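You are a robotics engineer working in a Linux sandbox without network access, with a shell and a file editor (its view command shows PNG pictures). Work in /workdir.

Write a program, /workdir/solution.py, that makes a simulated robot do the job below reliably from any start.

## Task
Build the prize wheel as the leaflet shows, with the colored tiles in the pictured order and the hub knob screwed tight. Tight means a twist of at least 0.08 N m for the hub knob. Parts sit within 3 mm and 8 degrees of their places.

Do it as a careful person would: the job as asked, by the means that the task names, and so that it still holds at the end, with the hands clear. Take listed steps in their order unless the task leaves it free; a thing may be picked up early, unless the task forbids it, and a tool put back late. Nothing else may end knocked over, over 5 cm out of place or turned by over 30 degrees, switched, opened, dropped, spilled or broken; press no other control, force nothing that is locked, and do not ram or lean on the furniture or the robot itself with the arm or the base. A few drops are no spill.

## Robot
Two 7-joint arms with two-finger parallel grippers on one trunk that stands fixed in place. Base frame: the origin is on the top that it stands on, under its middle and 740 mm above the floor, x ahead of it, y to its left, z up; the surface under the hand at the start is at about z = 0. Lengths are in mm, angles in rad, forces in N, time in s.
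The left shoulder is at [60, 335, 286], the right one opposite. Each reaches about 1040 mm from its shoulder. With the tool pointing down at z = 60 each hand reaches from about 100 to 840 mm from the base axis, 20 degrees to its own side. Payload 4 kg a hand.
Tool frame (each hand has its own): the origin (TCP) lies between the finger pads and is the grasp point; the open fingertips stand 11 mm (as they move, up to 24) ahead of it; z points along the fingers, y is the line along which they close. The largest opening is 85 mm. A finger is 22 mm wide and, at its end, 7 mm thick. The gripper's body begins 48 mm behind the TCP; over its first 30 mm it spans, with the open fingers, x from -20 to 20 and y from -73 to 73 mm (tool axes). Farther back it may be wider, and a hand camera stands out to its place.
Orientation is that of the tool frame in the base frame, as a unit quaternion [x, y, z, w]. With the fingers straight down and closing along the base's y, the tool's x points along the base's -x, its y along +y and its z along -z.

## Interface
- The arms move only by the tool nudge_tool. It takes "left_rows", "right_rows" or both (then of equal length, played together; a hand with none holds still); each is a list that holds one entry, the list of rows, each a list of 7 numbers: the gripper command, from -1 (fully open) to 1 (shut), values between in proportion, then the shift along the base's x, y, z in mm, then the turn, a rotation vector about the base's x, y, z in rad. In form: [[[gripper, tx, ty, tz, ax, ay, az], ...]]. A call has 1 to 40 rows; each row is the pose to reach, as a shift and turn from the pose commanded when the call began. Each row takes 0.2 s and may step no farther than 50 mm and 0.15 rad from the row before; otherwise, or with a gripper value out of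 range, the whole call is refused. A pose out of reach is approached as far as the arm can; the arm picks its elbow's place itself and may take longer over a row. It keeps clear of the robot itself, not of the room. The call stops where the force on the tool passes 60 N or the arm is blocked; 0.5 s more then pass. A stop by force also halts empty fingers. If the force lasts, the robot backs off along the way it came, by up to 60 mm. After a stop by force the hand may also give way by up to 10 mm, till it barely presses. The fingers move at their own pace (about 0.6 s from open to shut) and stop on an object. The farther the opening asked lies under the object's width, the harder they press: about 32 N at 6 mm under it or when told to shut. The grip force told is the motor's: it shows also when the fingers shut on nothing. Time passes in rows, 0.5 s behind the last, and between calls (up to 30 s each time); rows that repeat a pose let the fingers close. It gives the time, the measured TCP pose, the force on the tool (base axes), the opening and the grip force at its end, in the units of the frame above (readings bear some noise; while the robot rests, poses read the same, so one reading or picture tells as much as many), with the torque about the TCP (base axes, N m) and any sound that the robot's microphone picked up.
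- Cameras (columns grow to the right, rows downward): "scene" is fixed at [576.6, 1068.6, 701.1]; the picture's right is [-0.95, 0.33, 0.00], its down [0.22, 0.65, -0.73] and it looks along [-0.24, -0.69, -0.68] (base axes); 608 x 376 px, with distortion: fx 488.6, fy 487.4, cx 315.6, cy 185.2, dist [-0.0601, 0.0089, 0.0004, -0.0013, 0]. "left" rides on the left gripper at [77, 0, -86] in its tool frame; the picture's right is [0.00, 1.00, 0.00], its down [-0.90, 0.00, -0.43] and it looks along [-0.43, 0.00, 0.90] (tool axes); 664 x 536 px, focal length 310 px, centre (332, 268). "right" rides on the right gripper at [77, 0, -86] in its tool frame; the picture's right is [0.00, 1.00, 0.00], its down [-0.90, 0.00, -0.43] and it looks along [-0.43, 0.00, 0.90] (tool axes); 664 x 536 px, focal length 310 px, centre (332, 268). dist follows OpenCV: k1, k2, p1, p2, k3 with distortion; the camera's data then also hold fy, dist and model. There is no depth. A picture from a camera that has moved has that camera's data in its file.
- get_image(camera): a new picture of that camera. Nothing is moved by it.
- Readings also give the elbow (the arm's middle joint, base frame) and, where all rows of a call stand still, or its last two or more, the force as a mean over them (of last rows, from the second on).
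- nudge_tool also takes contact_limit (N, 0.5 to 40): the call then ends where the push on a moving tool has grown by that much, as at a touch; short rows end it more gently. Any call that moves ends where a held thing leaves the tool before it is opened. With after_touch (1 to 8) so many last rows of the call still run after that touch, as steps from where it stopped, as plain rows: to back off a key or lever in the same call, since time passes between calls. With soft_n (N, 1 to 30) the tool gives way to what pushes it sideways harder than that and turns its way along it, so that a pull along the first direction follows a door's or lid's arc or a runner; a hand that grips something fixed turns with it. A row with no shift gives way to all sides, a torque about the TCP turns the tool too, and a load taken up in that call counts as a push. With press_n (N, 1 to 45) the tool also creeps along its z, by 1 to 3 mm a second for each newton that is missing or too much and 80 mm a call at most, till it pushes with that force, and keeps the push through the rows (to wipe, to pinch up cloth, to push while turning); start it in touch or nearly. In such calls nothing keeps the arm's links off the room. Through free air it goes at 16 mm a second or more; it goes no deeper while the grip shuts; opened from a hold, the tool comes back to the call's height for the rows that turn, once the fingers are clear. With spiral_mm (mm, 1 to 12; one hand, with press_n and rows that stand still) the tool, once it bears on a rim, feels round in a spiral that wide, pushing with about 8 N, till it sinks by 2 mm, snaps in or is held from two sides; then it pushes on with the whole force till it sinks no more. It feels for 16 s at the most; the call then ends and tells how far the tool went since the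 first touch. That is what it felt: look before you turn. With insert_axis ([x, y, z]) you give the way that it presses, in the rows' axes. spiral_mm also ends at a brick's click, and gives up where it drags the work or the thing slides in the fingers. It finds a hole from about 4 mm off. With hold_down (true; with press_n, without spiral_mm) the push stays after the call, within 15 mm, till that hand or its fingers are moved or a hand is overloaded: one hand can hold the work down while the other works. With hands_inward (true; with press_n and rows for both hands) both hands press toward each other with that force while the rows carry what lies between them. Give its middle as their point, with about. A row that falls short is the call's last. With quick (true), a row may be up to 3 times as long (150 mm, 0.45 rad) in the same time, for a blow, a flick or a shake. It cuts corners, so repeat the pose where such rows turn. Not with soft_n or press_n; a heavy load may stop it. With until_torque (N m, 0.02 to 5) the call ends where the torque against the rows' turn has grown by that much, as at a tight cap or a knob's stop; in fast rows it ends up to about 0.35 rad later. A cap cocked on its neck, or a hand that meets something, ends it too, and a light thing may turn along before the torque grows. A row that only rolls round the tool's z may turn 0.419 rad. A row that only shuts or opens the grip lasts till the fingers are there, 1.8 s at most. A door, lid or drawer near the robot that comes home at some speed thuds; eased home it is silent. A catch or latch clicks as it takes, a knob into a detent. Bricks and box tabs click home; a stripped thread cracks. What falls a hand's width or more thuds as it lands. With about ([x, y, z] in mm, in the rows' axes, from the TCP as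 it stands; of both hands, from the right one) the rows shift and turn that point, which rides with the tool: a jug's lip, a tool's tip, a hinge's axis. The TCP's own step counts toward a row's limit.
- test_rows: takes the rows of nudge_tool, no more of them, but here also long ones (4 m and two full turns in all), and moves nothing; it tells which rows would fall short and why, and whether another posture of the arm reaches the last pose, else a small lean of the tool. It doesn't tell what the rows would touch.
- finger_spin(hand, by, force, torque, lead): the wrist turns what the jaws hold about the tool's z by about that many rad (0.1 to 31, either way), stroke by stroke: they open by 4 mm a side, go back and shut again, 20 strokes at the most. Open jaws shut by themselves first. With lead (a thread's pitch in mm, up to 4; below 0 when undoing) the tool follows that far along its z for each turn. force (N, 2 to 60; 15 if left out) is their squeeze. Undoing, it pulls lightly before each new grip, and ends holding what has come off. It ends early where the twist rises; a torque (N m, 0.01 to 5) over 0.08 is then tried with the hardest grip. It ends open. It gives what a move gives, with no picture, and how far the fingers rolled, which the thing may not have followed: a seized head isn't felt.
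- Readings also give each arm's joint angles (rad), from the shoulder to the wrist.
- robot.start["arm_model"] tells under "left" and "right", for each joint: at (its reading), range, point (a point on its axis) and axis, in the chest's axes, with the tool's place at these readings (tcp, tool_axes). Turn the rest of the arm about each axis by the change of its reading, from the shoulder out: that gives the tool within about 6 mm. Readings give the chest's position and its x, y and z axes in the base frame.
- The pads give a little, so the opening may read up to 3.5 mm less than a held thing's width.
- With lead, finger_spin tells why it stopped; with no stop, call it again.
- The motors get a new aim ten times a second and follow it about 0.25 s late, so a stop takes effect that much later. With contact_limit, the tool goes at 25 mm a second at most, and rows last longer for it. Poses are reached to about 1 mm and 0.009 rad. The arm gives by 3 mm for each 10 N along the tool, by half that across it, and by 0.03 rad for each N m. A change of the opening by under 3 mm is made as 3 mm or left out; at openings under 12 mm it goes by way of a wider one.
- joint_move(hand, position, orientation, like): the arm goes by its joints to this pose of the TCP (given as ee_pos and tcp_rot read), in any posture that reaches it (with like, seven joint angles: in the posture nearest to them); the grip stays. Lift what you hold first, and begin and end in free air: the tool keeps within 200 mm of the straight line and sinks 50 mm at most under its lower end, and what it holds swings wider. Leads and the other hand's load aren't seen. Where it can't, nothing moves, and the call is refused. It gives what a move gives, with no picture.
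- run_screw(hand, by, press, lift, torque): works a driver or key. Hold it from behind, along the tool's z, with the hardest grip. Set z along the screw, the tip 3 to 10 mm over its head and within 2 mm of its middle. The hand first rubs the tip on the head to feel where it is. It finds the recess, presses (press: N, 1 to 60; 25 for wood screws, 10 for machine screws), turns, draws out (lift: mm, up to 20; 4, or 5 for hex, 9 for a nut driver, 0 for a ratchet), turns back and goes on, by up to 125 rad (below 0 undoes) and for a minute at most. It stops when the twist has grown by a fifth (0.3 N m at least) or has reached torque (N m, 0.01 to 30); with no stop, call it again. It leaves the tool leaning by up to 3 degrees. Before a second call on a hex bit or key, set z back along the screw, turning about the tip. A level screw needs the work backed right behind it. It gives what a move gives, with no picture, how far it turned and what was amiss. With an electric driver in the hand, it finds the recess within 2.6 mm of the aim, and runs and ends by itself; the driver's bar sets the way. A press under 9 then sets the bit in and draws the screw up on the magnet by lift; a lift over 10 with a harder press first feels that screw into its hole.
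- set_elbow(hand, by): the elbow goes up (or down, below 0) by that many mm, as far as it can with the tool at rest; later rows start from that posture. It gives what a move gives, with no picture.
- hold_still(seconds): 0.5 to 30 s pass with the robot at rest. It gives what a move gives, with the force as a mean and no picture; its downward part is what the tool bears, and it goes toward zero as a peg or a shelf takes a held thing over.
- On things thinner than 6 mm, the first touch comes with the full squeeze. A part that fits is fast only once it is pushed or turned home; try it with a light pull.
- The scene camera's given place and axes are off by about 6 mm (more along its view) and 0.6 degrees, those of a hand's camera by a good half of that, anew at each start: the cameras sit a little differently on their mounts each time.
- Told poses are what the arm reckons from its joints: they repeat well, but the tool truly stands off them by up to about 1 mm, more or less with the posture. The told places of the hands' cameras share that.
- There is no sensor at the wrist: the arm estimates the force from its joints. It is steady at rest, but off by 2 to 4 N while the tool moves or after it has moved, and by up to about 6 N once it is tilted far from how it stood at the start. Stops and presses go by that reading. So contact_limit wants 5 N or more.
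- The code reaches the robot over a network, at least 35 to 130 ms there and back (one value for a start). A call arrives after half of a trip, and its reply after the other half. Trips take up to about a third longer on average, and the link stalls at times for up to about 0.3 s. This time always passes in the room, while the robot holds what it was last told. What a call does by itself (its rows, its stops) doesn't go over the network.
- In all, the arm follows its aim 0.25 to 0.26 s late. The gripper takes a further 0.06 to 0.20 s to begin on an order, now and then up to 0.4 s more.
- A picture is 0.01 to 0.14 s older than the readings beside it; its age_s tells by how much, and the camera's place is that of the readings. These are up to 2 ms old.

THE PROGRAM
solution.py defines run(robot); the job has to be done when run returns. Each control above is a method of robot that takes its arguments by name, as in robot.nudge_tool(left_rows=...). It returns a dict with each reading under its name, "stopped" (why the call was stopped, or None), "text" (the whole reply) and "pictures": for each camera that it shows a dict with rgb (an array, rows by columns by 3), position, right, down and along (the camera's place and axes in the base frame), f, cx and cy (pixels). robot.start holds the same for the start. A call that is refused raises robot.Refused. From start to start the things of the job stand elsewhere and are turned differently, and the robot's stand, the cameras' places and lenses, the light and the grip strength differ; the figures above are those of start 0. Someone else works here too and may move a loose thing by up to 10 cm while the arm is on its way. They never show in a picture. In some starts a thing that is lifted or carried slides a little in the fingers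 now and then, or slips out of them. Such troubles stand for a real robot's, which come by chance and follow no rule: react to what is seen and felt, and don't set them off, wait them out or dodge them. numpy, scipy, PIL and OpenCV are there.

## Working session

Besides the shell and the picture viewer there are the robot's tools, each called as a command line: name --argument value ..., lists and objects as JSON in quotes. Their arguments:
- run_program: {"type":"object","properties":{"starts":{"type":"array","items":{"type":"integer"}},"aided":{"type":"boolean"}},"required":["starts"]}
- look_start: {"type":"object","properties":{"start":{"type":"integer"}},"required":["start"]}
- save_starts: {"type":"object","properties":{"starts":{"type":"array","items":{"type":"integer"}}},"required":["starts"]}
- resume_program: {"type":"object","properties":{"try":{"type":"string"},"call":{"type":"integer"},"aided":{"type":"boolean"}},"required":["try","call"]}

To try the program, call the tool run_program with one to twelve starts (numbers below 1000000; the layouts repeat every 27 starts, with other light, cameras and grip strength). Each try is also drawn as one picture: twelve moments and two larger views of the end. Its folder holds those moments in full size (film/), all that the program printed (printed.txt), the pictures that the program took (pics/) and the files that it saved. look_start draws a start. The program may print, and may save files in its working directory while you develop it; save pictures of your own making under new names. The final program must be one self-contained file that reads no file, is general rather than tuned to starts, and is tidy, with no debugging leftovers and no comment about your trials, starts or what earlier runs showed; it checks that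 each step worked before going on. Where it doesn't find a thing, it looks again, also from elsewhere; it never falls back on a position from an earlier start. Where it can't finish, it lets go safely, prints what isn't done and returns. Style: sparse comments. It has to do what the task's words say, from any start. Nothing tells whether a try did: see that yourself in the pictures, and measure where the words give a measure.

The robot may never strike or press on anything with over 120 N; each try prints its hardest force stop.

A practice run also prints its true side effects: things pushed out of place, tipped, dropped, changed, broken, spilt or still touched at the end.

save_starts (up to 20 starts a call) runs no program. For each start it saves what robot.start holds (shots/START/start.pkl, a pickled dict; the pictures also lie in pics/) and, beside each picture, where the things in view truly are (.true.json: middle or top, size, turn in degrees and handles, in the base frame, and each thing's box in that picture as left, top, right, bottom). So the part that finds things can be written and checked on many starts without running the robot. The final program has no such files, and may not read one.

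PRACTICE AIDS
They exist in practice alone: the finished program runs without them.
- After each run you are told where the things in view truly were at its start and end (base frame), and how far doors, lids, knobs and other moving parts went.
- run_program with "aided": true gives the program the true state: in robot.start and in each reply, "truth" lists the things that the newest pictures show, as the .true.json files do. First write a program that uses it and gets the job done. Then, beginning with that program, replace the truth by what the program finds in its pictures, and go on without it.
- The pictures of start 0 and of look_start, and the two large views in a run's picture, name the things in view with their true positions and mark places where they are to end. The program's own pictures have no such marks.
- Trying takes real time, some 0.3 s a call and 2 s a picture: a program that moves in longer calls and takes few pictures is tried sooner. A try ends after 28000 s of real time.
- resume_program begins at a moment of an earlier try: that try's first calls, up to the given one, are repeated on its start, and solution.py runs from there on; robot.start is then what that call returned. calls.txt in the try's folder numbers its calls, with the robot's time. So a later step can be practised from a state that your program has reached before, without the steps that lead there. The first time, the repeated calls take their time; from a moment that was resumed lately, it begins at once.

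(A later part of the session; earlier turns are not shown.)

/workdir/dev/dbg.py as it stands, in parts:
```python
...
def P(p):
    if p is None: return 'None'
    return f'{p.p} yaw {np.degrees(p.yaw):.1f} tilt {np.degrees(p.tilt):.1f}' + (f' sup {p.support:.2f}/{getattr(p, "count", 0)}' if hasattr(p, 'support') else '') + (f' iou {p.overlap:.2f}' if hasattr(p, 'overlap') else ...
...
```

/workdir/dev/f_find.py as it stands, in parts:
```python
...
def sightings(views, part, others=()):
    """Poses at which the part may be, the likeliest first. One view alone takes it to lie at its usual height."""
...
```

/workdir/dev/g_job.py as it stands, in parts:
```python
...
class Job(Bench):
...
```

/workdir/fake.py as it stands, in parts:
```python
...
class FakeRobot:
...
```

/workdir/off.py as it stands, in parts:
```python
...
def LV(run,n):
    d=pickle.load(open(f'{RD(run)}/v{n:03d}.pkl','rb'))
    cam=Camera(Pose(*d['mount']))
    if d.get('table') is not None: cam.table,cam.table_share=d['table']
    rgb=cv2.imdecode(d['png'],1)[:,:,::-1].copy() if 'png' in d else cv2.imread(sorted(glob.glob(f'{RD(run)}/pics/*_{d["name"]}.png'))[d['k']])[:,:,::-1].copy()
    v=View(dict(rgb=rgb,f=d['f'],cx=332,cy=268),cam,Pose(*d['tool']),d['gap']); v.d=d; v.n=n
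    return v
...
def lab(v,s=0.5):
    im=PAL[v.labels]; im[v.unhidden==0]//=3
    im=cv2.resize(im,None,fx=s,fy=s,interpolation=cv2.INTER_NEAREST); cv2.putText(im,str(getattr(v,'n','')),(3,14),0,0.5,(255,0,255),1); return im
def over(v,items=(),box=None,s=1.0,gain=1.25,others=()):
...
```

```bash
cd /workdir; sed -n 1,420p dev/g_job.py
```

```text
# ---------------------------------------------------------------- the parts

@dataclass(eq=False)
class Part:
    name: str
    shape: Shape
    colours: list  # sets of colours to look for
    rests: list  # orientations in which it may lie
    level: float = 0.0  # height of its origin when it stands on the table
    turns: int = 1  # how many turns about its axis look alike; 0 for a round part
    flips: bool = False  # whether it is the same either way up
    grips: list = ()
    base: "Part" = None
    seat: Pose = None  # in the frame of the base
    entry: float = 0.0  # how far above the seat it may first meet the base
    drop: float = 0.0  # how far above the seat the fingers may let go
    pushes: tuple = (7,)  # with which it is pressed into the seat
    slender: bool = False  # too much so to stand on the table
    tilts: tuple = (0, PI)  # of its axis, when it is at rest
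    stands: list = ()  # rare orientations, tried only at close range
    pose: Pose = None
    sure: bool = False  # measured from nearby, and not missed since
    tamped: bool = False
    done: bool = False

    def alike(self, pose):
        return [pose * flat(0, 0, 0, a) for a in np.arange(self.turns or 12) * 2 * PI / (self.turns or 12)]


@dataclass(eq=False)
class Grip:
    cost: float
    tool: Pose  # in the frame of the part
    width: float
    pinch: tuple

    @property
    def opening(self):
        return min(self.width + 11, 85)


def spun(count, period=2 * PI, tip=np.zeros(3)):
    return [rotm(EZ * period * k / count) @ rotm(tip) for k in range(count)]


def tumbled(most):
    """Orientations of a round part, its axis up to that many degrees off the vertical."""
    return [R for tilt in np.radians(np.arange(0, most + 1, 22.5))
            for R in spun(max(1, round(16 * np.sin(tilt))), tip=EY * tilt)]


def grips(width, pinch, depths, spins, most_lean, cost=0.0):
    """The pinch point lies at a depth behind the fingertips; a leaning pad may also take it near its corner."""
    found = []
    for spin, lean, depth in product(spins, range(-most_lean, most_lean + 1, 5), depths):
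        tool = hand_down(pinch, np.radians(spin), np.radians(lean))
        for aside in (0, -5, 5, -8, 8) if abs(lean) >= 10 else (0,):
            found.append(Grip(cost + max(lean, -1.5 * lean) / 6 + (depths[0] - depth) / 2 + abs(aside) / 3,
                              tool * Pose((aside, 0, depth - tip_reach(width))), width, pinch))
    return found


KNOB_TORQUE, KNOB_PITCH = 0.12, 1.0
WOOD, TEAL = ("wood", "brown", "orange", "pale orange", "yellow"), ("teal", "dark teal")


def kit():
    around = range(0, 360, 30)
    foot = Part("foot", FOOT, [("black",)], spun(24), done=True)
    bearing = Part("bearing", BEARING, [("white", "black")], tumbled(90), 3.5, 0, True,
                   grips(22, (0, 0, 0), [2.6, 1.4], around, 90), foot, flat(0, 0, FOOT_TOP + 3.5),
                   entry=AXLE_TOP - FOOT_TOP, drop=SHOULDER - FOOT_TOP + 3)
    wheel = Part("wheel", WHEEL, [WOOD + TILE_ORDER + TEAL + ("white",)], spun(6, PI / 3), 0, 6, False,
                 grips(34, (0, 0, 22), [9], around, 0) + grips(34, (0, 0, 28), [5], around, 0, 3),
                 foot, flat(0, 0, FOOT_TOP + 7), entry=AXLE_TOP - FOOT_TOP - 7)
    tile_grips = grips(49, (0, 0, 3), [3.3], [90, 270], 45) + grips(80.4, (14, 0, 2), [4, 2], [0, 180], 50, 4)
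    tile_grips += grips(49, (0, 0, 0), [4], [90, 270], 180, 12)
    on_edge = [R @ swing(polar(1, a), -EZ) for a in (0, 2.1, PI) for R in spun(24)]
    tiles = [Part(f"{colour} tile", TILE, [(colour, f"pale {colour}")], spun(24), 6.5, 1, False, tile_grips, wheel,
                  flat(*polar(TILE_CIRCLE, a, POCKET_FLOOR + 6.5), a), entry=5.5, tilts=(0, PI / 2, PI), stands=on_edge)
             for colour, a in zip(TILE_ORDER, np.radians(range(30, 360, 60)))]
    peg_grips = grips(9.6, (0, 0, 14), [7, 3], around, 90) + grips(5.8, (0, 0, -6), [2.3], around, 180, 6)
    peg_grips += [Grip(12, Pose(R=R @ rotm(EX * PI / 2)) * grip.tool.shifted(EX * aside), 36.7, grip.pinch)
                  for grip in grips(36.7, (0, 0, 0), [1.8], [0, 180], 0) for R in spun(12) for aside in (0, -8, 8)]
    pegs = [Part("peg", PEG, [("yellow", "orange"), WOOD], tumbled(180), 19, 0, False, peg_grips, wheel,
                 flat(*at, POCKET_FLOOR + 19), entry=12, drop=4, pushes=(10, 18), slender=True, tilts=(0, 1.51))
            for at in polygon(SOCKET_CIRCLE, 6)]
    washer = Part("washer", WASHER, [("white",)], tumbled(90), 2, 0, True, grips(26, (0, 0, 0), [3.5, 1.2], around, 90),
                  wheel, flat(0, 0, HUB_TOP + 2), entry=16, drop=8)
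    knob_grips = grips(29.6, (0, 0, 4), [5, 2.5], around, 180) + grips(17.8, (0, 0, -9.5), [6, 3], around, 180)
    knob = Part("knob", KNOB, [TEAL], tumbled(180), 13, 0, False, knob_grips, wheel,
                flat(0, 0, HUB_TOP + 17), entry=12, drop=7.5)
    post = Part("post", POST, [("brown",), WOOD], spun(6, PI / 2) + spun(12, PI, EY * PI / 2), 40, 4, True,
                grips(14, (0, 0, 17), [9, 4], range(0, 360, 90), 90), foot, flat(POST_HOLE, 0, FOOT_TOP + 28),
                entry=12, drop=6, pushes=(10, 18), slender=True)
    pointer = Part("pointer", POINTER, [("red",), ("red", "pink")], spun(24), 6, 1, True,
                   grips(24, (0, 0, 2), [6, 4, 2.5], [0, 180], 45), post, flat(0, 0, 34), entry=12, drop=6, pushes=(10, 18))
    return foot, bearing, wheel, tiles, pegs, washer, knob, post, pointer


# ---------------------------------------------------------------- the bench

class Bench:
    """Keeps track of where the things are."""

    def __init__(self, robot):
        self.robot = robot
        self.arm, self.idle = Arm(robot, "left"), Arm(robot, "right")
        (self.foot, self.bearing, self.wheel, self.tiles, self.pegs,
         self.washer, self.knob, self.post, self.pointer) = kit()
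        self.rack = Part("rack", LONG_RACK, [WOOD + TEAL + ("white", "black")], spun(24))
        self.stand = Part("stand", SHORT_RACK, [WOOD + ("red",)], spun(12, PI), turns=2)
        self.steps = [self.bearing, self.wheel, *self.tiles, *self.pegs, self.washer, self.knob, self.post, self.pointer]
        self.things = [self.foot, self.rack, self.stand, *self.steps]
        self.scene_camera = Camera(Pose())
        self.overviews, self.ground = [], []
        self.tight = False
        self.home = None  # where the wheel belongs while it is drawn aside

    @property
    def arms(self):
        return self.arm, self.idle

    def scene(self, reply=None):
        picture = (reply or self.robot.get_image(camera="scene"))["pictures"]["scene"]
        return View(picture, self.scene_camera, told_camera(picture))

    def others(self, part, near, reach=150):
        return [(t.shape, t.pose) for t in self.things if t is not part and t is not self.arm.load
                and t.pose and norm(t.pose.p - near) < reach + t.shape.radius]

    def occluders(self, part, views):
        found = self.others(part, part.pose.p)
        return found + [(self.arm.load.shape, v.tool * self.arm.held) for v in views[-1:] if self.arm.load]

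    def put(self, part, pose):
        """Notes a new pose, for the part and for what sits on it."""
        for t in self.steps:
            if t.done and t.base is part:
                self.put(t, t.pose.shifted(pose.p - part.pose.p) if t is self.wheel else pose * part.pose.inv() * t.pose)
        part.pose = pose

    def accept(self, part, pose, views):
        """Notes a measured pose: of those that look alike, the one that fits what was known."""
        if part.flips and pose.axis[2] < 0:
            pose = pose * OVER
        if pose.tilt < 0.035 and not (part is self.wheel and part.done):
            pose = pose.levelled()
        known = part.pose or pose
        if not part.turns:
            level_y = rotm(EZ * heading(pose.axis)) @ rotm(EY * pose.tilt)
            pose = Pose(pose.p, level_y if np.sin(pose.tilt) > 0.15 else swing(known.axis, pose.axis) @ known.R)
        pose = min(part.alike(pose), key=lambda p: angle(p, known) - 4 * self.tiles_seen(part, p, views))
        if part is self.wheel and part.done and norm(pose.p - known.p) > 4:
            self.put(self.foot, self.foot.pose.shifted((pose.p - known.p) * [1, 1, 0]))
            self.foot.sure = False
        self.put(part, pose)
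        part.sure = True

    def tiles_seen(self, part, pose, views):
        """How many of the part's tiles show their colour where they would be."""
        return sum(colour_share(views, TILE, pose * tile.seat, tile.colours[0]) > 0.4
                   for tile in self.tiles if tile.done and tile.base is part)

    def inside(self, point):
        """How far a point lies within the area over which the kit was laid out."""
        if len(self.ground) < 3:
            return -1000.0
        return cv2.pointPolygonTest(cv2.convexHull(np.float32(self.ground)), tuple(map(float, point[:2])), True)

    def plausible(self, pose):
        """Tells a thing from its drawing on the leaflet."""
        return pose.on_table or self.inside(pose.p) > -60

    def spotted(self, views, part):
        found = [pose for view in views for pose in sightings([view], part) if self.plausible(pose)]
        return sorted(found, key=merit, reverse=True)

    def twins(self, part):
        return [(t.shape, t.pose) for t in self.steps if t is not part and t.shape is part.shape and (t.sure or t.done)]

    def stray_pegs(self, views, part):
        """Where a peg may lie; the other pegs are blotted out of the views."""
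        if part not in self.pegs:
            return []
        for view, twin in product(views, self.twins(part)):
            view.ignore(*twin)
        return [pose for pose in streaks(views, part, self.others(part, self.wheel.pose.p, 300)) if self.plausible(pose)]

    def scan(self, near):
        """Wide views from above the places known to be free, the nearest first."""
        yield self.scene()
        spots = self.ground or [arm.aim.p[:2] for arm in self.arms]
        for turn in (0, 2.2, -2.2):
            visited = []
            for spot in sorted(spots, key=lambda s: norm(s - near[:2])):
                arm = self.arm if self.ground else min(self.arms, key=lambda a: norm(a.aim.p[:2] - spot))
                away = spot - arm.kin.shoulder[:2]
                tool = hand_down([*(spot + unit(away) * max(280 - norm(away), 0)), OVERHEAD + 25], heading(away) + PI + turn)
                if all(norm(spot - other) > 170 for other in visited) and arm.reaches(tool, OVERHEAD):
                    visited.append(spot)
                    arm.travel(tool, OVERHEAD)
                    yield arm.look()

    def sight(self, part):
        """Finds roughly where a thing stands."""
        views, scan = self.overviews, self.scan(self.foot.pose.p if self.foot.pose else np.zeros(3))
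        while True:
            for pose in self.spotted(views, part):
                free = all(shape.distance(at.inv()([pose.p])) > 5 for shape, at in self.others(part, pose.p))
                if free and pose.overlap > 0.7 and pose.support > 0.33:
                    part.pose = pose
                    self.ground.append(pose.p[:2])
                    return
            views = [next(scan, None)]
            if not views[0]:
                raise Trouble(f"the {part.name} is not to be seen")
            self.overviews += views

    def stereo(self, point, turn=0.0, height=135):
        """Two views of the point from side by side."""
        arm = self.arm
        facing = heading(-arm.aim.R[:, 0]) + turn
        for lean, off_axis, turn in product((0, -0.35, -0.6), (0.4, 0.22, 0.03), TURNS):
            tool = hand_down((0, 0, height), facing + turn, lean)
            eye, ray = tool(TOLD_MOUNT.p), tool.R @ (-np.sin(off_axis), 0, np.cos(off_axis))
            tool = arm.above(tool.shifted((point - eye - ray * (point[2] - eye[2]) / ray[2]) * [1, 1, 0]))
            pair = sorted((tool.shifted(side * 65 * tool.R[:, 1]) for side in (-1, 1)), key=lambda p: norm(p.p - arm.aim.p))
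            if all(arm.kin.solve(p) is not None and self.inside(p.p) > -130 for p in pair) and all(map(arm.reaches, pair)):
                arm.opening = arm.opening if arm.load else 85
                with suppress(Trouble):
                    return [arm.travel(p) or arm.look() for p in pair]
                break
        return []

    def recognise(self, part, views):
        """Looks for a part in a pair of close views and notes its pose."""
        if not views:
            return False
        if part.shape.extent > 60:
            others = self.others(part, views[0].tool.p, 300)
            rough = [pose for pose in self.spotted(views, part)[:3] if pose.overlap > 0.55]
            rough += [pose.turned(rotm(EZ * PI), pose(part.shape.middle)) for pose in rough if part is self.rack]
            rough += [pose * flat(0, 0, 0, a) for pose in rough for a in (-0.1, 0.1) if part is self.foot]
            sigma = [5, 5, 2, 0.05, 0.05, 0.2] if part is self.wheel else [5, 5, 0.5, 0, 0, 0.2]
            found = [fit(views, part.shape, pose, sigma, COARSE, others) for pose in rough]
            if part is self.wheel and found and best(found).support < 0.6:
                found.append(tipped_wheel(views, rough[0], others))
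            found.sort(key=lambda p: -p.support)
        else:
            found = [pose for pose in self.stray_pegs(views, part) if pose.support > 0.58]
            fixed = [(t.shape, t.pose) for t in (self.rack, self.stand) if t.sure]
            found += [pose for pose in sightings(views, part, fixed) if merit(pose) > 1.15 and self.plausible(pose)
                      and (part not in self.pegs or clearance(PEG, pose.raised(4), self.others(part, pose.p)) > -3.5)]
        for pose in found:
            apart = all(norm(pose.p - twin.p) > 15 for _, twin in self.twins(part))
            if apart and pose.support > 0.4 and pose(part.shape.cloud)[:, 2].min() > -5:
                self.accept(part, lettered_side(views, pose) if part in self.tiles else pose, views)
                return True
        return False

    def confirm(self, part, views):
        """Measures a part that should be about where it was; tells whether it is."""
        others, last = self.occluders(part, views), part.pose
        tilted = np.sin(last.tilt) > 0.05
        sigma = [5, 5, 0.1, 0.01, 0.01, 0.15] if tilted else [5, 5, 0.8, 0.005, 0.005, 0.15 * bool(part.turns)]
        pose = best(fit(views, part.shape, last, sigma, spans, others) for spans in (FINE, COARSE))
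        if pose.count < 25:  # too little of it shows to tell
            return part.sure
        if part in (self.wheel, self.foot) and pose.support < 0.7:
            start = pose if part is self.wheel else last
            turned = (fit(views, part.shape, start * flat(0, 0, 0, a), sigma, COARSE[2:], others) for a in SIXTH)
            pose = best([pose, *(p for p in turned if p.count > pose.count / 2)])
        newest = fit(views[-1:], part.shape, pose, [0.3] * 3 + [0] * 3, (1.5,), others)
        note("confirm", part, pose, newest.support)
        part.sure = pose.support > 0.4 and (newest.support > 0.4 or newest.count < 25)
        if part.sure:
            self.accept(part, pose, views)
        return part.sure

    def locate(self, part):
        """Makes sure of a part: first where it was, then further afield."""
        guide = self.wheel if part is self.foot else part.base
        if part.done and not part.sure and guide.done and part is not self.wheel:
            guide.sure = False
            self.locate(guide)
        near = part.pose.p
        for turn in (0, PI / 2):
            views = [] if part.sure else self.stereo(part.pose(part.shape.middle), turn)
            if part.sure or part.done and views and self.confirm(part, views) or self.recognise(part, views):
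                return
        tried = []
        for view in self.scan(near):
            leads = distinct(tried + self.stray_pegs([view], part)[:2] + self.spotted([view], part)[:3], 50)
            for pose in leads[len(tried):]:
                if self.recognise(part, self.stereo(pose.p)):
                    return
            tried = leads
        raise Buried(f"the {part.name} is not to be seen")

    def park(self, arm):
        side = np.sign(arm.kin.shoulder[1])
        spot = np.array([*self.ground[1], 220]) if arm is self.arm else np.array([260, 250 * side, OVERHEAD + 30])
        arm.travel(hand_down(spot, heading(spot - arm.kin.shoulder) + PI), CRUISE if arm is self.arm else OVERHEAD)

    def calibrate(self):
        """Fits the hand camera's mount on the wheel, seen from three sides."""
        arm, wheel, height = self.arm, self.wheel, OVERHEAD
        for _ in range(4):
            views = []
            inward = heading(arm.kin.shoulder - wheel.pose.p)
            for turn in sorted((-2, 0, 2), key=lambda t: t * np.sign(arm.joints[6])):
                arm.travel(hand_down([*wheel.pose.p[:2], 135], inward + turn), height)
                views.append(arm.look())
                height = CRUISE
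            if self.recognise(wheel, views[-1:]):
                wheel.pose, mount = WHEEL.grounded(wheel.pose.levelled()), TOLD_MOUNT
                for _ in range(2):
                    shifts = [(0, 0, 0), *product((-3, 3), (-3, 3), (-6, 0, 6))]
                    mount = best(fit_mount(views, mount * Pose(shift), wheel.pose) for shift in shifts)
                note("calibrated", mount)
                if mount.support > 0.72:
                    arm.camera.mount = mount
                    self.confirm(wheel, views)
                    return
            else:
                wheel.sure = False
                self.locate(wheel)
        raise Trouble("the hand's camera can't be measured")

    def survey(self):
        start = self.robot.start
        self.overviews = [self.scene(start), *(arm.view(start["pictures"][arm.name]) for arm in self.arms)]
        self.sight(self.foot)
        self.arm, self.idle = sorted(self.arms, key=lambda a: norm(a.kin.shoulder - self.foot.pose.p))
        self.park(self.idle)
        self.sight(self.wheel)
        self.calibrate()
        self.overviews.append(self.scene())
        for tile in self.tiles:
            self.sight(tile)
        for part in (self.rack, self.stand):
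            self.sight(part)
            self.locate(part)
            self.ground[-1] = part.pose.p[:2]
        self.ground += [p[:2] for p in self.rack.pose([(x, 20, 0) for x in (-120, 120)])]
        for peg, slot in zip(self.pegs, PEG_SLOTS):
            peg.pose, peg.sure = self.rack.pose * flat(*slot, 8 + peg.level), True
        for part, stud in zip((self.bearing, self.washer, self.knob), STUDS):
            part.pose = self.rack.pose * flat(*stud, 15 + part.level)
        for part in (self.post, self.pointer):
            part.pose = self.stand.pose.raised(16)
        for group in ((self.washer, self.bearing, self.knob), (self.post, self.pointer), self.tiles):
            for part in group:
                if not part.sure:
                    views = self.stereo(part.pose.p)
                    for other in group:
                        if not other.sure and norm(other.pose.p - part.pose.p) < 120:
                            self.recognise(other, views)
        self.foot.done = False
        self.locate(self.foot)
        self.foot.done = True


# ---------------------------------------------------------------- the job

class Job(Bench):
    def awkwardness(self, part, tool, width, opening):
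        """What it costs to have the hand there, and the angle of its last joint; None where it can't be."""
        arm, lean = self.arm, PI - tool.tilt
        if lean > 1.15 or lean > 0.55 and self.inside(tool.p - 300 * tool.axis) < -60:
            return None
        others = self.others(part, tool.p, 150 + 200 * lean) + [(ARM_BASE, Pose(a.kin.shoulder)) for a in self.arms]
        room = 2 + clearance(hand_shape(round(width)), tool, others, 2)
        room = room > 2.15 and min(room, clearance(hand_shape(round(opening)), tool.raised(2), others, 4))
        q = arm.kin.solve(tool) if room > 0.3 else None
        if q is None or arm.kin.solve(arm.above(tool)) is None:
            return None
        strain = 5 * max(abs(q[6]) - 2.6, 0) + 6 * max(abs(q[4]) - 1.3, 0) + 15 * max(0.45 - q[5], 0)
        return 1.5 * (4 - room) + 3 * lean ** 2 + strain, q[6]

    def plan(self, part, goals, most_lean=PI):
        """The best grip that can both take the part and bring it to one of the goals."""
        queue = [(grip.cost, i, "own", 0) for i, grip in enumerate(part.grips) if PI - grip.tool.tilt < most_lean + 0.01]
        heapify(queue)
        known, asked = {}, 0
        while queue and asked < 12:
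            cost, i, stage, wrist = heappop(queue)
            grip = part.grips[i]
            if stage == "own":
                here = self.awkwardness(part, part.pose * grip.tool, grip.width, grip.opening)
                if here and hand_shape(round(grip.width) + 2, 0.8).distance(grip.tool.inv()(part.shape.cloud)) > -0.3:
                    heappush(queue, (cost + here[0] + 0.2 * abs(here[1] - self.arm.joints[6]), i, "taken", here[1]))
            elif stage == "taken":
                costs = []
                for tool in (goal * grip.tool for goal in goals):
                    key = tuple(np.round(np.r_[tool.p, 50 * tool.R.ravel()] + 0.137))
                    if key not in known:
                        known[key] = self.awkwardness(part, tool, grip.width, min(grip.width + 5, 85))
                    costs += [known[key][0] + 0.2 * abs(known[key][1] - wrist)] if known[key] else []
                if costs:
                    heappush(queue, (cost + min(costs), i, "brought", 0))
            elif self.arm.reaches(part.pose * grip.tool):
                note("plan", part, cost, grip.tool, grip.width)
                return grip
            else:
                asked += 1
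        return None

    def best_goal(self, goals, drop):
        arm, ranked = self.arm, []
        for goal in goals:
            there = self.awkwardness(arm.load, (goal * arm.held.inv()).raised(drop + 1.5), arm.width, min(arm.width + 5, 85))
            if there:
                ranked.append((there[0] + 0.4 * abs(there[1] - arm.joints[6]), goal))
        for _, goal in sorted(ranked, key=lambda r: r[0])[:6]:
            if arm.reaches(goal * arm.held.inv()):
                return goal
        return None
```

```bash
cd /workdir; sed -n 421,830p dev/g_job.py
```

```text
    def seats(self, part):
        if part in (self.wheel, self.pointer):
            return [Pose((part.base.pose * part.seat).p, rotm(EZ * self.heading_of(part)))]
        return part.alike(part.base.pose * part.seat)

    def heading_of(self, part):
        base = part.base
        return min((p.yaw for p in base.alike(base.pose)), key=lambda yaw: abs(wrap(yaw - self.foot.pose.yaw)))

    def seat(self, part):
        return min(self.seats(part), key=lambda s: angle(s, part.pose))

    def handy(self, point):
        return self.inside(point) > -1 and 280 < norm((point - self.arm.kin.shoulder)[:2]) < 640

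    def free_spots(self, part):
        """Bare places on the table that the arm reaches with ease, the best first."""
        grid = product(*(np.arange(min(values), max(values) + 1, 20) for values in zip(*self.ground)))
        ranked = []
        for p in (np.r_[spot, 0.0] for spot in (self.ground[1], *grid)):
            if self.handy(p):
                room = min([s.distance(at.inv()([p + EZ * (at.p[2] + 3)])) for s, at in self.others(part, p)] + [150])
                if room > part.shape.extent + 8:
                    ranked.append((norm(p - part.pose.p) - 8 * min(room, part.shape.extent + 70), p))
        return [p for _, p in sorted(ranked, key=lambda r: r[0])]

    def resting(self, part, spot, tilt):
        """The poses in which a part lies at a spot with its axis tilted that much."""
        rolls = spun(4 if part.turns else 12) if tilt else [np.eye(3)]
        return [part.shape.grounded(Pose(spot, R @ roll)) for R in spun(12, tip=EY * tilt) for roll in rolls]

    # ------------------------------------------------------------ handling

    def reach_for(self, part, grip):
        """Closes the fingers on a part, looking twice on the way."""
        arm, views = self.arm, []
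        arm.opening = grip.opening
        for approach in (arm.above, lambda tool: tool.raised(32)):
            (arm.move if views else arm.travel)(approach(part.pose * grip.tool))
            views.append(arm.look())
            was = part.pose
            if not self.confirm(part, views) or angle(was, part.pose) > 0.3:
                raise Trouble(f"the {part.name} is not where it was")
        tool = part.pose * grip.tool
        arm.follow([tool.raised(22), tool], 5, contact_limit=7)
        if arm.pose.p[2] > tool.p[2] + 2.5:
            part.sure = False
            raise Trouble(f"something is in the way of the {part.name}")
        arm.width = grip.width
        arm.grip(0)
        if not arm.holds():
            part.sure = False
            arm.grip(grip.opening)
            raise Trouble(f"the fingers missed the {part.name}")
        view = arm.look()
        axes = frame(view.tool.R[:, 1])
        pose = view.tool * grip.tool.inv()
        pose = pose.shifted(axes @ ((part.pose.p - pose.p) @ axes * [1, 0, 1]))
        pose = fit([view], part.shape, pose, [0.15, 0.2, 0.1, 0.003, 0.003, 0.003], FINE, self.others(part, pose.p), axes)
        arm.load, arm.hold = part, grip
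        arm.held = view.tool.inv() * pose
        note("taken", part, pose, (arm.held * grip.tool).p)

    def pick(self, part, grip):
        self.reach_for(part, grip)
        self.arm.move(self.arm.aim.raised(30), 10)

    def feel_hold(self, view):
        """Measures whether the load has slid or turned between the pads; tells whether it could be seen."""
        arm, part = self.arm, self.arm.load
        measure = partial(fit, [view], part.shape, others=self.others(part, view.tool.p),
                          axes=frame(view.tool.R[:, 1]), pivot=arm.hold.pinch)
        swivel = 0 if part in self.pegs else 0.1  # a peg's tip shows too faintly to tell
        roll = 0.05 if part is self.knob else 0.004  # its tapered head tips sideways
        sigma = [0.2, 0.2, 2, roll, swivel, 0.03 * bool(part.turns)]
        same = measure(view.tool * arm.held, [0.2, 0.2, 0.4, roll, 0.003, 0.003], FINE if part is self.knob else FINE[2:])
        pose = best(measure(view.tool * arm.held, sigma, spans) for spans in (FINE, COARSE, WIDE))
        if swivel and pose.support < 0.75:
            turns = [EZ * a for a in SIXTH] if part is self.wheel else [view.tool.R[:, 1] * a for a in SIXTH[::2] * 1.5]
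            pose = best([pose, *(measure(same.turned(rotm(t), same(arm.hold.pinch)), sigma, COARSE[1:]) for t in turns)])
        held = view.tool.inv() * pose
        note("held", part, same.support, pose.support, held.p - arm.held.p, np.degrees(rotv(held.R @ arm.held.R.T)), np.degrees(rotv((view.tool.inv() * same).R @ arm.held.R.T)))
        if pose.support > max(same.support + 0.15 * (part.shape.girth < 35), 0.62 if angle(held, arm.held) > 0.15 else 0.45):
            arm.held = held
        elif part is self.knob and same.support > 0.62:
            arm.held = view.tool.inv() * same
        return max(same.support, pose.support) > (0.45 if swivel else 0.25)

    def release(self):
        arm, part = self.arm, self.arm.load
        if part:
            part.pose, part.sure, arm.load = arm.pose * arm.held, False, None
            arm.grip(min(arm.width + 5, 85))
        arm.move(arm.above(arm.aim.raised(10), CRUISE + 5), 12)

    def set_down(self, choices):
        """Lays the load in the first of the choices of poses that the arm can reach."""
        arm = self.arm
        goal = next(filter(None, (self.best_goal(goals, 6) for goals in choices)), None)
        if not goal:
            raise Trouble(f"there is no way to set the {arm.load.name} down")
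        arm.travel((goal * arm.held.inv()).raised(20))
        self.feel_hold(arm.look())
        tool = goal * arm.held.inv()
        arm.move(tool.raised(12), 10)
        arm.move(tool.raised(-1), 2, contact_limit=5)
        self.release()

    def put_aside(self):
        """Frees the hand: the load goes on the table, if need be just as it is held."""
        arm, part = self.arm, self.arm.load
        spots = self.free_spots(part)[:30:10]
        as_held = [[part.shape.grounded(Pose(spot, R @ arm.aim.R @ arm.held.R)) for R in spun(12)] for spot in spots]
        self.set_down([self.resting(part, spot, PI / 2 * part.slender) for spot in spots] + as_held)

    def lying_on(self, part):
        """The loose parts that would be thrown off if this one were lifted."""
        return [other for other in self.steps if other is not part and not other.done and norm(other.pose.p - part.pose.p) < 150
                and other.pose(other.shape.middle)[2] > part.pose(part.shape.middle)[2]
                and min(clearance(part.shape, part.pose.raised(h), [(other.shape, other.pose)]) for h in (4, 8, 14, 20)) < -1.5]

    def shift(self, part, make_room=True):
        """Sets a part down at a free spot, nearer to upright or within easier reach; else one that is in its way."""
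        now, spots = part.pose.tilt, self.free_spots(part)[:30:10]
        if now > 1.9:  # let go past the upright, it topples onto its other side
            tilts = [1.2] * (part in self.tiles) + [1.4, PI / 2, now]
        else:
            tilts = [0, min(now, 0.7 if part.flips else 1.2)]
        for tilt in [PI / 2, now] if part.slender else tilts:
            choices = [[goal for goal in self.resting(part, spot, tilt)
                        if norm(goal.p - part.pose.p) > 30 or angle(goal, part.pose) > 1] for spot in spots]
            grip = self.plan(part, [goal.raised(min(part.drop, 6)) for goals in choices for goal in goals])
            if grip:
                self.pick(part, grip)
                return self.set_down(choices)
        part.sure = False
        for other in self.steps if make_room else ():
            if other is not part and not other.done and other.shape.distance(other.pose.inv()(part.pose(part.shape.cloud))) < 10:
                self.locate(other)
                return self.shift(other, False)
        raise Buried(f"the {part.name} can't be taken up")

    def slide(self, part):
        """Draws the foot and wheel aside by the hub, or back again, to uncover what has rolled under the rim."""
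        arm, wheel, foot = self.arm, self.wheel, self.foot
        wheel.sure = False
        self.locate(wheel)
        around = [(t.shape, t.pose) for t in self.things if t.sure and not t.done and t is not part]

        def clear(way):
            swept = [(t.shape, t.pose.shifted(s * way + EZ * 3)) for t in (foot, wheel) for s in (0.5, 1)]
            return self.handy(wheel.pose.p + way) and all(clearance(*body, around) > 1 for body in swept)

        ways = sorted((polar(far, a) for far in (90, 60) for a in TURNS), key=lambda w: -norm(wheel.pose.p + w - part.pose.p))
        ways = [(self.home.p - wheel.pose.p) * [1, 1, 0]] if self.home else list(filter(clear, ways))
        grip = ways and self.plan(wheel, [wheel.pose], 0)
        if grip:
            self.reach_for(wheel, grip)
            arm.load, start = None, arm.pose.p
            arm.move(arm.aim.shifted(ways[0]), 5, contact_limit=25)
            self.home = None if self.home else wheel.pose
            self.put(foot, foot.pose.shifted((arm.pose.p - start) * [1, 1, 0]))
            foot.sure = wheel.sure = False
            arm.grip(grip.opening)
            self.release()

    def insert(self, part):
        """Brings the load over its seat and down, as far as it goes with ease."""
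        arm = self.arm
        seat = self.best_goal(self.seats(part), part.drop)
        if not seat:
            raise Trouble(f"there is no way to bring the {part.name} to its place")
        sidestep = Pose((0, 22 * (part is self.pointer), 0))  # it would hide the post
        arm.travel((seat * arm.held.inv()).raised(part.entry + 16) * sidestep)
        base_shows = part is not self.wheel
        for aside in (0, 0, 1.3, -1.3, 2.6, -2.6):
            for height in (7, 3):
                view = arm.look()
                self.feel_hold(view)
                if base_shows and not self.confirm(part.base, [view]):
                    raise Trouble(f"the {part.base.name} is not where it was")
                base_shows = base_shows and part is not self.pointer
                seat = min(self.seats(part), key=lambda s: angle(s, seat))
                tool = (seat * arm.held.inv()).shifted(aside * frame(view.tool.R[:, 1])[:, 0])
                arm.move(tool.raised(part.entry + height), 12)
            arm.move(tool.raised(-1.5), 1.6, contact_limit=5)
            note("touch", part, arm.pose.p - tool.p, arm.read("ft_force"))
            if part.slender and tool.tilt > 2.8 or arm.pose.p[2] < tool.p[2] + max(part.entry - 5, part.drop):
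                for force in part.pushes:
                    arm.press(force, 5)
                    note("press", part, force, arm.pose.p - tool.p, arm.read("ft_force"))
                    if arm.pose.p[2] < tool.p[2] + 1:
                        break
            view = arm.look()
            seen, off = self.feel_hold(view), seat.inv() * view.tool * arm.held
            note("in", part, seen, off)
            if seen and -8 < off.p[2] < part.drop + 2 and off.tilt < 0.12:
                return
            arm.move(arm.aim.raised(tool.p[2] + part.entry + 16 - arm.aim.p[2]), 8)
        part.base.sure = False
        raise Trouble(f"the {part.name} does not go in")

    def from_above(self, point, gap):
        """The upright hand with its fingertips at a point, turned as little as may be."""
        arm = self.arm
        for lean, turn in product(np.radians(range(0, -40, -5)), TURNS):
            tool = hand_down(point, heading(-arm.aim.R[:, 0]) + turn, lean) * Pose((0, 0, -tip_reach(gap)))
            if arm.kin.solve(tool) is not None and arm.kin.solve(arm.above(tool)) is not None and arm.reaches(tool):
                return tool
        raise Trouble("a place is out of reach")

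    def tamp(self, part):
        """Presses a part home with the fingertips, astride the axle where it is on that."""
        arm, seat = self.arm, self.seat(part)
        arm.opening = 14.5 if part in (self.bearing, self.washer) else 0
        tool = self.from_above([*seat.p[:2], seat(part.shape.cloud)[:, 2].max()], arm.opening)
        arm.travel(arm.above(tool))
        arm.move(tool.raised(part.pose.p[2] - seat.p[2] + 5), 12)
        arm.move(tool.raised(-2), 2, contact_limit=5)
        force, most = 12, 20 if part in self.tiles else 45
        for _ in range(14):
            before = arm.pose.p[2]
            arm.press(force, 8)
            note("tamp", part, force, arm.pose.p - tool.p, arm.read("ft_force"))
            sunk = before - arm.pose.p[2]
            if sunk < 5:
                if arm.pose.p[2] < tool.p[2] + 1.5 or force == most and sunk < 0.5:
                    break
                force = min(force + 6, most)
        part.tamped = True
        arm.move(arm.aim.raised(3), 3)
        arm.grip(30)
        self.release()

    def screw(self):
        """Turns the knob between the fingers until the twist rises."""
        arm, knob = self.arm, self.knob
        seat = self.seat(knob)
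        knob.pose = seat.raised(knob.pose.p[2] - seat.p[2])
        grip = self.plan(knob, [seat], 0)
        if not grip:
            raise Trouble("the knob is out of reach")
        self.reach_for(knob, grip)
        arm.load, knob.sure = None, False
        for _ in range(4):
            text = arm.call("finger_spin", hand=arm.name, by=20.0, force=15, torque=KNOB_TORQUE, lead=KNOB_PITCH)
            self.tight = "rose to the torque" in text
            if self.tight or arm.gap < 20:
                break
        arm.opening = 50
        self.release()

    def inspect(self, part, views):
        """Looks for a part in or above its seat, and notes whether it is home."""
        seat = self.seat(part)
        droop = 0.06 if part is self.pointer else 0.01
        sigma = [0.7, 0.7, 2, droop, droop, 0.03 * bool(part.turns)]
        pose = best(fit(views, part.shape, seat.raised(height), sigma, COARSE[2:], self.others(part, seat.p))
                    for height in np.arange(0, part.entry + 1, 4))
        note("inspect", part, pose.support, colour_share(views, part.shape, pose, part.colours[0]), pose.p - seat.p, np.degrees(angle(pose, seat)))
        part.pose, part.sure = pose, pose.support > 0.45 and colour_share(views, part.shape, pose, part.colours[0]) > 0.35
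        part.done = part.sure and self.started(part) and pose.p[2] < seat.p[2] + (2.6 if part.tamped else 1.8)
        part.done = part.done and (part is not self.knob or self.tight)

    def started(self, part):
        """Whether a part is in its seat or on the way into it."""
        seat = self.seat(part)
        off = seat.inv()(part.pose.p)
        aside, askew = {self.knob: (3.5, 0.25), self.pointer: (2.0, 0.125)}.get(part, (2.3, 0.1))
        return norm(off[:2]) < aside and -3 < off[2] < part.drop + 3.5 and angle(part.pose, seat) < askew

    def check(self, part):
        arm = self.arm
        arm.grip(70)
        views = [arm.look()]
        aside = max((arm.aim.shifted(side * 50 * arm.aim.R[:, 1]) for side in (-1, 1)),
                    key=lambda tool: -abs(norm((tool.p - arm.kin.shoulder)[:2]) - 450))
        arm.move(arm.above(aside, CRUISE + 5))
        views.append(arm.look())
        if part is self.wheel:
            part.pose = self.seat(part)
            self.confirm(part, views)
        elif part is not self.pointer:
            self.confirm(part.base, views)
        self.inspect(part, views)

    # ------------------------------------------------------------ the steps

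    def advance(self, part, attempt):
        """Takes a part one stage nearer to its place."""
        arm = self.arm
        self.locate(part.base)
        if part is self.pointer and norm(self.post.pose.p - self.seat(self.post).p) > 6:
            self.post.done = False
            return self.put_aside() if arm.load else None
        if not arm.load:
            self.locate(part)
            if self.started(part) and part is not self.wheel and (part in (self.bearing, self.knob) or attempt % 3):
                self.screw() if part is self.knob else self.tamp(part)
                return self.check(part)
            for other in self.lying_on(part):
                self.locate(other)
                return self.shift(other)
            if part in (self.wheel, self.post):
                part.pose = min(part.alike(part.pose), key=lambda p: angle(p, self.foot.pose))
            goals = [seat.raised(part.drop) for seat in self.seats(part)]
            grip = self.plan(part, goals, 0 if part is self.knob else 0.45 if part in self.tiles else PI)
            if not grip:
                return self.shift(part)
            self.pick(part, grip)
        self.insert(part)
        self.release()
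        self.check(part)

    def recover(self, attempt):
        arm = self.arm
        if arm.load and not arm.holds():
            part, arm.load = arm.load, None
            part.pose, part.sure = Pose([*arm.pose.p[:2], part.level]), False
            self.wheel.sure = self.wheel.sure and not self.wheel.done
        arm.move(arm.above(arm.aim), 15)
        if arm.load and attempt % 2:
            self.put_aside()

    def fit_in(self, part):
        why, searches = f"the {part.name} is not in its place", 0
        for attempt in range(14):
            if part.done or not part.base.done or searches > 3:
                break
            try:
                self.advance(part, attempt)
            except Trouble as trouble:
                why, buried = str(trouble), isinstance(trouble, Buried)
                searches += buried
                with suppress(Trouble):
                    self.recover(attempt)
                    if buried and self.wheel.done and not self.arm.load:
                        self.slide(part)
        for _ in range(3):
            if self.home and not self.arm.load:
                with suppress(Trouble):
                    self.slide(part)
        if part.base.done and not part.done:
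            raise Trouble(why)

    def turn_wheel(self):
        """Leads the wheel by a peg until the tiles stand to the foot's arm as pictured."""
        arm, wheel = self.arm, self.wheel
        by = wrap(self.foot.pose.yaw - wheel.pose.yaw)
        peg = self.pegs[3]
        grip = self.plan(peg, [peg.pose.turned(rotm(EZ * by), wheel.pose.p)], 0)
        if grip:
            self.reach_for(peg, grip)
            arm.follow([arm.aim.turned(rotm(EZ * by * s), wheel.pose.p) for s in np.linspace(0.1, 1, 10)], 3, contact_limit=10)
            self.release()
            self.put(wheel, wheel.pose.turned(rotm(EZ * by)))
        wheel.sure = False
        self.locate(wheel)

    def review(self):
        """A last look at all that shows; tells whether it is as it should be."""
        self.wheel.sure = False
        self.locate(self.wheel)
        for _ in range(3):
            if abs(wrap(self.foot.pose.yaw - self.wheel.pose.yaw)) > 0.05:
                self.turn_wheel()
        doubtful = [*self.tiles, *self.pegs, self.knob, self.pointer]
        for turn in (0, PI / 2, PI / 2):
            views = self.stereo(self.wheel.pose.p, turn) if doubtful else []
            if views and self.confirm(self.wheel, views):
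                for part in doubtful:
                    self.inspect(part, views)
                doubtful = [part for part in doubtful if not part.done]
        return not doubtful

    def run(self):
        try:
            if not self.ground:
                self.survey()
            for _ in range(3):
                for part in self.steps:
                    if not part.done:
                        checkpoint(self, part)
                    self.fit_in(part)
                if self.review():
                    break
        except (Trouble, self.robot.Refused) as trouble:
            print(f"Stopped: {trouble}.")
        with suppress(Trouble, self.robot.Refused):
            if self.arm.load:
                self.put_aside()
            self.park(self.arm)
        missing = [part.name for part in self.steps if not part.done]
        print(f"Not in place: {', '.join(missing)}." if missing else "The prize wheel is built.")


def run(robot):
    Job(robot).run()
```

```bash
cd /workdir; cat off.py fake.py; ls runs/046_start133 runs/046_start133/pics; cat runs/046_start133/log.txt | head -20
```

```text
import sys,glob,pickle,types
sys.path.insert(0,'/workdir')
import os
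for _f in ['a_head','b_shape','c_parts','d_view','e_arm','f_find','g_job']:
    if os.path.exists(f'/workdir/dev/{_f}.py'): exec(compile(open(f'/workdir/dev/{_f}.py').read(),_f,'exec'))
from grid import *
np.set_printoptions(precision=2, suppress=True, linewidth=170)
def P(p):
    if p is None: return 'None'
    return f'{p.p} yaw {np.degrees(p.yaw):.1f} tilt {np.degrees(p.tilt):.1f}' + (f' sup {p.support:.2f}/{p.count}' if hasattr(p, 'support') else '') + (f' iou {p.overlap:.2f}' if hasattr(p,'overlap') else '')
def RD(run): return sorted(glob.glob(f'/workdir/runs/{run}*'))[0]
def LV(run,n):
    d=pickle.load(open(f'{RD(run)}/v{n:03d}.pkl','rb'))
    cam=Camera(Pose(*d['mount']))
    if d.get('table') is not None: cam.table,cam.table_share=d['table']
    rgb=cv2.imdecode(d['png'],1)[:,:,::-1].copy() if 'png' in d else cv2.imread(sorted(glob.glob(f'{RD(run)}/pics/*_{d["name"]}.png'))[d['k']])[:,:,::-1].copy()
    v=View(dict(rgb=rgb,f=d['f'],cx=332,cy=268),cam,Pose(*d['tool']),d['gap']); v.d=d; v.n=n
    return v
def SV(s):
    st=pickle.load(open(f'/workdir/shots/{s}/start.pkl','rb')); out=[]
    for c in ('scene','left','right'):
        p=st['pictures'][c]
        v=View(p,Camera(Pose()),told_camera(p)) if c=='scene' else View(p,Camera(TOLD_MOUNT),told_camera(p)*TOLD_MOUNT.inv(),st[c+'_finger_gap'])
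        v.n=f'{s}{c}'; out.append(v)
    return out
PAL=np.array([(150,190,150),(110,160,205),(30,50,100),(20,20,20),(255,255,255),(200,130,255),(0,0,220),(0,120,255),(0,240,240),(0,150,0),(180,180,0),(90,90,0),(230,60,0),(160,0,130),(100,170,255)],np.uint8)
def lab(v,s=0.5):
    im=PAL[v.labels]; im[v.unhidden==0]//=3
    im=cv2.resize(im,None,fx=s,fy=s,interpolation=cv2.INTER_NEAREST); cv2.putText(im,str(getattr(v,'n','')),(3,14),0,0.5,(255,0,255),1); return im
def over(v,items=(),box=None,s=1.0,gain=1.25,others=()):
    box=box or (0,0,664,536); box=[int(max(b,0)) for b in box]
    im=v.rgb[box[1]:box[3],box[0]:box[2],::-1]
    im=cv2.resize(im,None,fx=s,fy=s,interpolation=cv2.INTER_CUBIC if s>=1 else cv2.INTER_AREA); im=(255*(im/255.)**(1/gain)).astype(np.uint8)
    for sh,po in items:
        X=po(sh.edges(po.inv()(v.cam.p))[0]); X=X[v.sees(X,others)]
        for q in (v.project(X)-box[:2]+.5)*s-.5: cv2.circle(im,(int(q[0]*16),int(q[1]*16)),10,(255,0,255),-1,cv2.LINE_AA,4)
    cv2.putText(im,str(getattr(v,'n','')),(3,14),0,0.5,(255,255,0),1)
    return im
def around(v,p,r):
    u=v.project(np.array(p,float)); return (u[0]-r,u[1]-r,u[0]+r,u[1]+r)
def note(*a): pass
from off import *
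def note(*a): pass
class FakeRobot:
    class Refused(Exception): pass
    def __init__(s,n): s.start=pickle.load(open(f'/workdir/shots/{n}/start.pkl','rb'))
    def test_rows(s,**k): return {'text':'every row is in reach'}
_src=open('/workdir/dev/dbg.py').read()
exec(_src[_src.index('_SKIP = object()'):_src.index('def checkpoint')])
def load(ck,n):
    job=Job(FakeRobot(n)); _,state=pickle.load(open(ck,'rb'))
    arms={a.name:a for a in job.arms}
    for o,s in zip(_objs(job),state):
        for k,v in s.items():
            if k not in _STATIC: setattr(o,k,_dec(job,arms,v))
    return job
runs/046_start133:
calls.txt
film
film.png
log.txt
pics
printed.txt
solution.py
v001.pkl
v002.pkl
v003.pkl
v004.pkl
v005.pkl
v006.pkl
v007.pkl
v008.pkl
v009.pkl

runs/046_start133/pics:
000_left.json
000_left.png
000_right.json
000_right.png
000_scene.json
000_scene.png
004_left.json
004_left.png
007_left.json
007_left.png
009_left.json
009_left.png
010_scene.json
010_scene.png
014_left.json
014_left.png
017_left.json
017_left.png
021_left.json
021_left.png
024_left.json
024_left.png
029_left.json
029_left.png
034_left.json
034_left.png
[19 v3] recognise wheel False [573.31 492.51  -2.27] yaw 45.9 tilt 0.0 sup 0.65/655 iou 0.96
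[19 v3] recognise wheel False [573.31 492.51  -2.27] yaw 45.9 tilt 0.0 sup 0.65/655 iou 0.96
[19 v3] recognise wheel False [573.31 492.51  -2.27] yaw 45.9 tilt 0.0 sup 0.65/655 iou 0.96
[26 v4] recognise wheel False [573.31 492.51  -2.27] yaw 45.9 tilt 0.0 sup 0.65/655 iou 0.96
[26 v4] recognise wheel False [573.31 492.51  -2.27] yaw 45.9 tilt 0.0 sup 0.65/655 iou 0.96
[26 v4] recognise wheel False [573.31 492.51  -2.27] yaw 45.9 tilt 0.0 sup 0.65/655 iou 0.96
[29 v5] recognise wheel False [573.31 492.51  -2.27] yaw 45.9 tilt 0.0 sup 0.65/655 iou 0.96
[46 v8] recognise wheel False [573.31 492.51  -2.27] yaw 45.9 tilt 0.0 sup 0.65/655 iou 0.96
[50 v8]     left set_elbow {'hand': 'left', 'by': 300} F [-1.1, -1.1, -0.2] gap 85.20 ['left hand out of reach, approached as far as the arm can: row 1']
[50 v9] TROUBLE the wheel is not to be seen
```

```bash
cd /workdir; cat > t6.py <<'E'
from fake import *
ims=[]
for run,s in (('046_start133',133),('046_start116',116)):
    for n in (1,2,3):
        v=LV(run,n); ims+= [over(v,s=0.5),lab(v)]
        job=Job(FakeRobot(27))
        print(run,n,v.tool.p,[P(p) for p in sightings([v],job.wheel)])
cv2.imwrite('v/a.png',np.vstack([np.hstack(ims[i:i+4]) for i in range(0,12,4)]))
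E
python3 t6.py
```

```text
046_start133 1 [572.95 492.06 134.6 ] ['[574.56 491.27  -5.8 ] yaw 48.3 tilt 0.0 sup 0.69/789 iou 0.97']
046_start133 2 [572.99 492.98 134.89] ['[575.18 495.04  -5.58] yaw 48.4 tilt 0.0 sup 0.63/787 iou 0.97', '[422.31 634.83  -0.03] yaw 9.4 tilt 0.0 sup 0.18/486 iou 0.44']
046_start133 3 [573.81 492.7  135.46] ['[578.53 492.27  -5.62] yaw 48.4 tilt 0.0 sup 0.67/789 iou 0.97', '[351.84 575.93   0.02] yaw 42.9 tilt 0.0 sup 0.15/429 iou 0.60']
046_start116 1 [589.29 505.77 135.1 ] ['[592.69 508.03  -6.41] yaw -1.1 tilt 0.0 sup 0.72/789 iou 0.98']
046_start116 2 [589.96 506.04 135.17] ['[590.4  505.54  -6.34] yaw -1.0 tilt 0.0 sup 0.71/789 iou 0.98']
046_start116 3 [589.42 506.98 134.53] ['[589.42 508.62  -6.07] yaw -1.0 tilt 0.0 sup 0.71/787 iou 0.97', '[365.72 599.7   -0.01] yaw 22.2 tilt 0.0 sup 0.18/341 iou 0.62']
```

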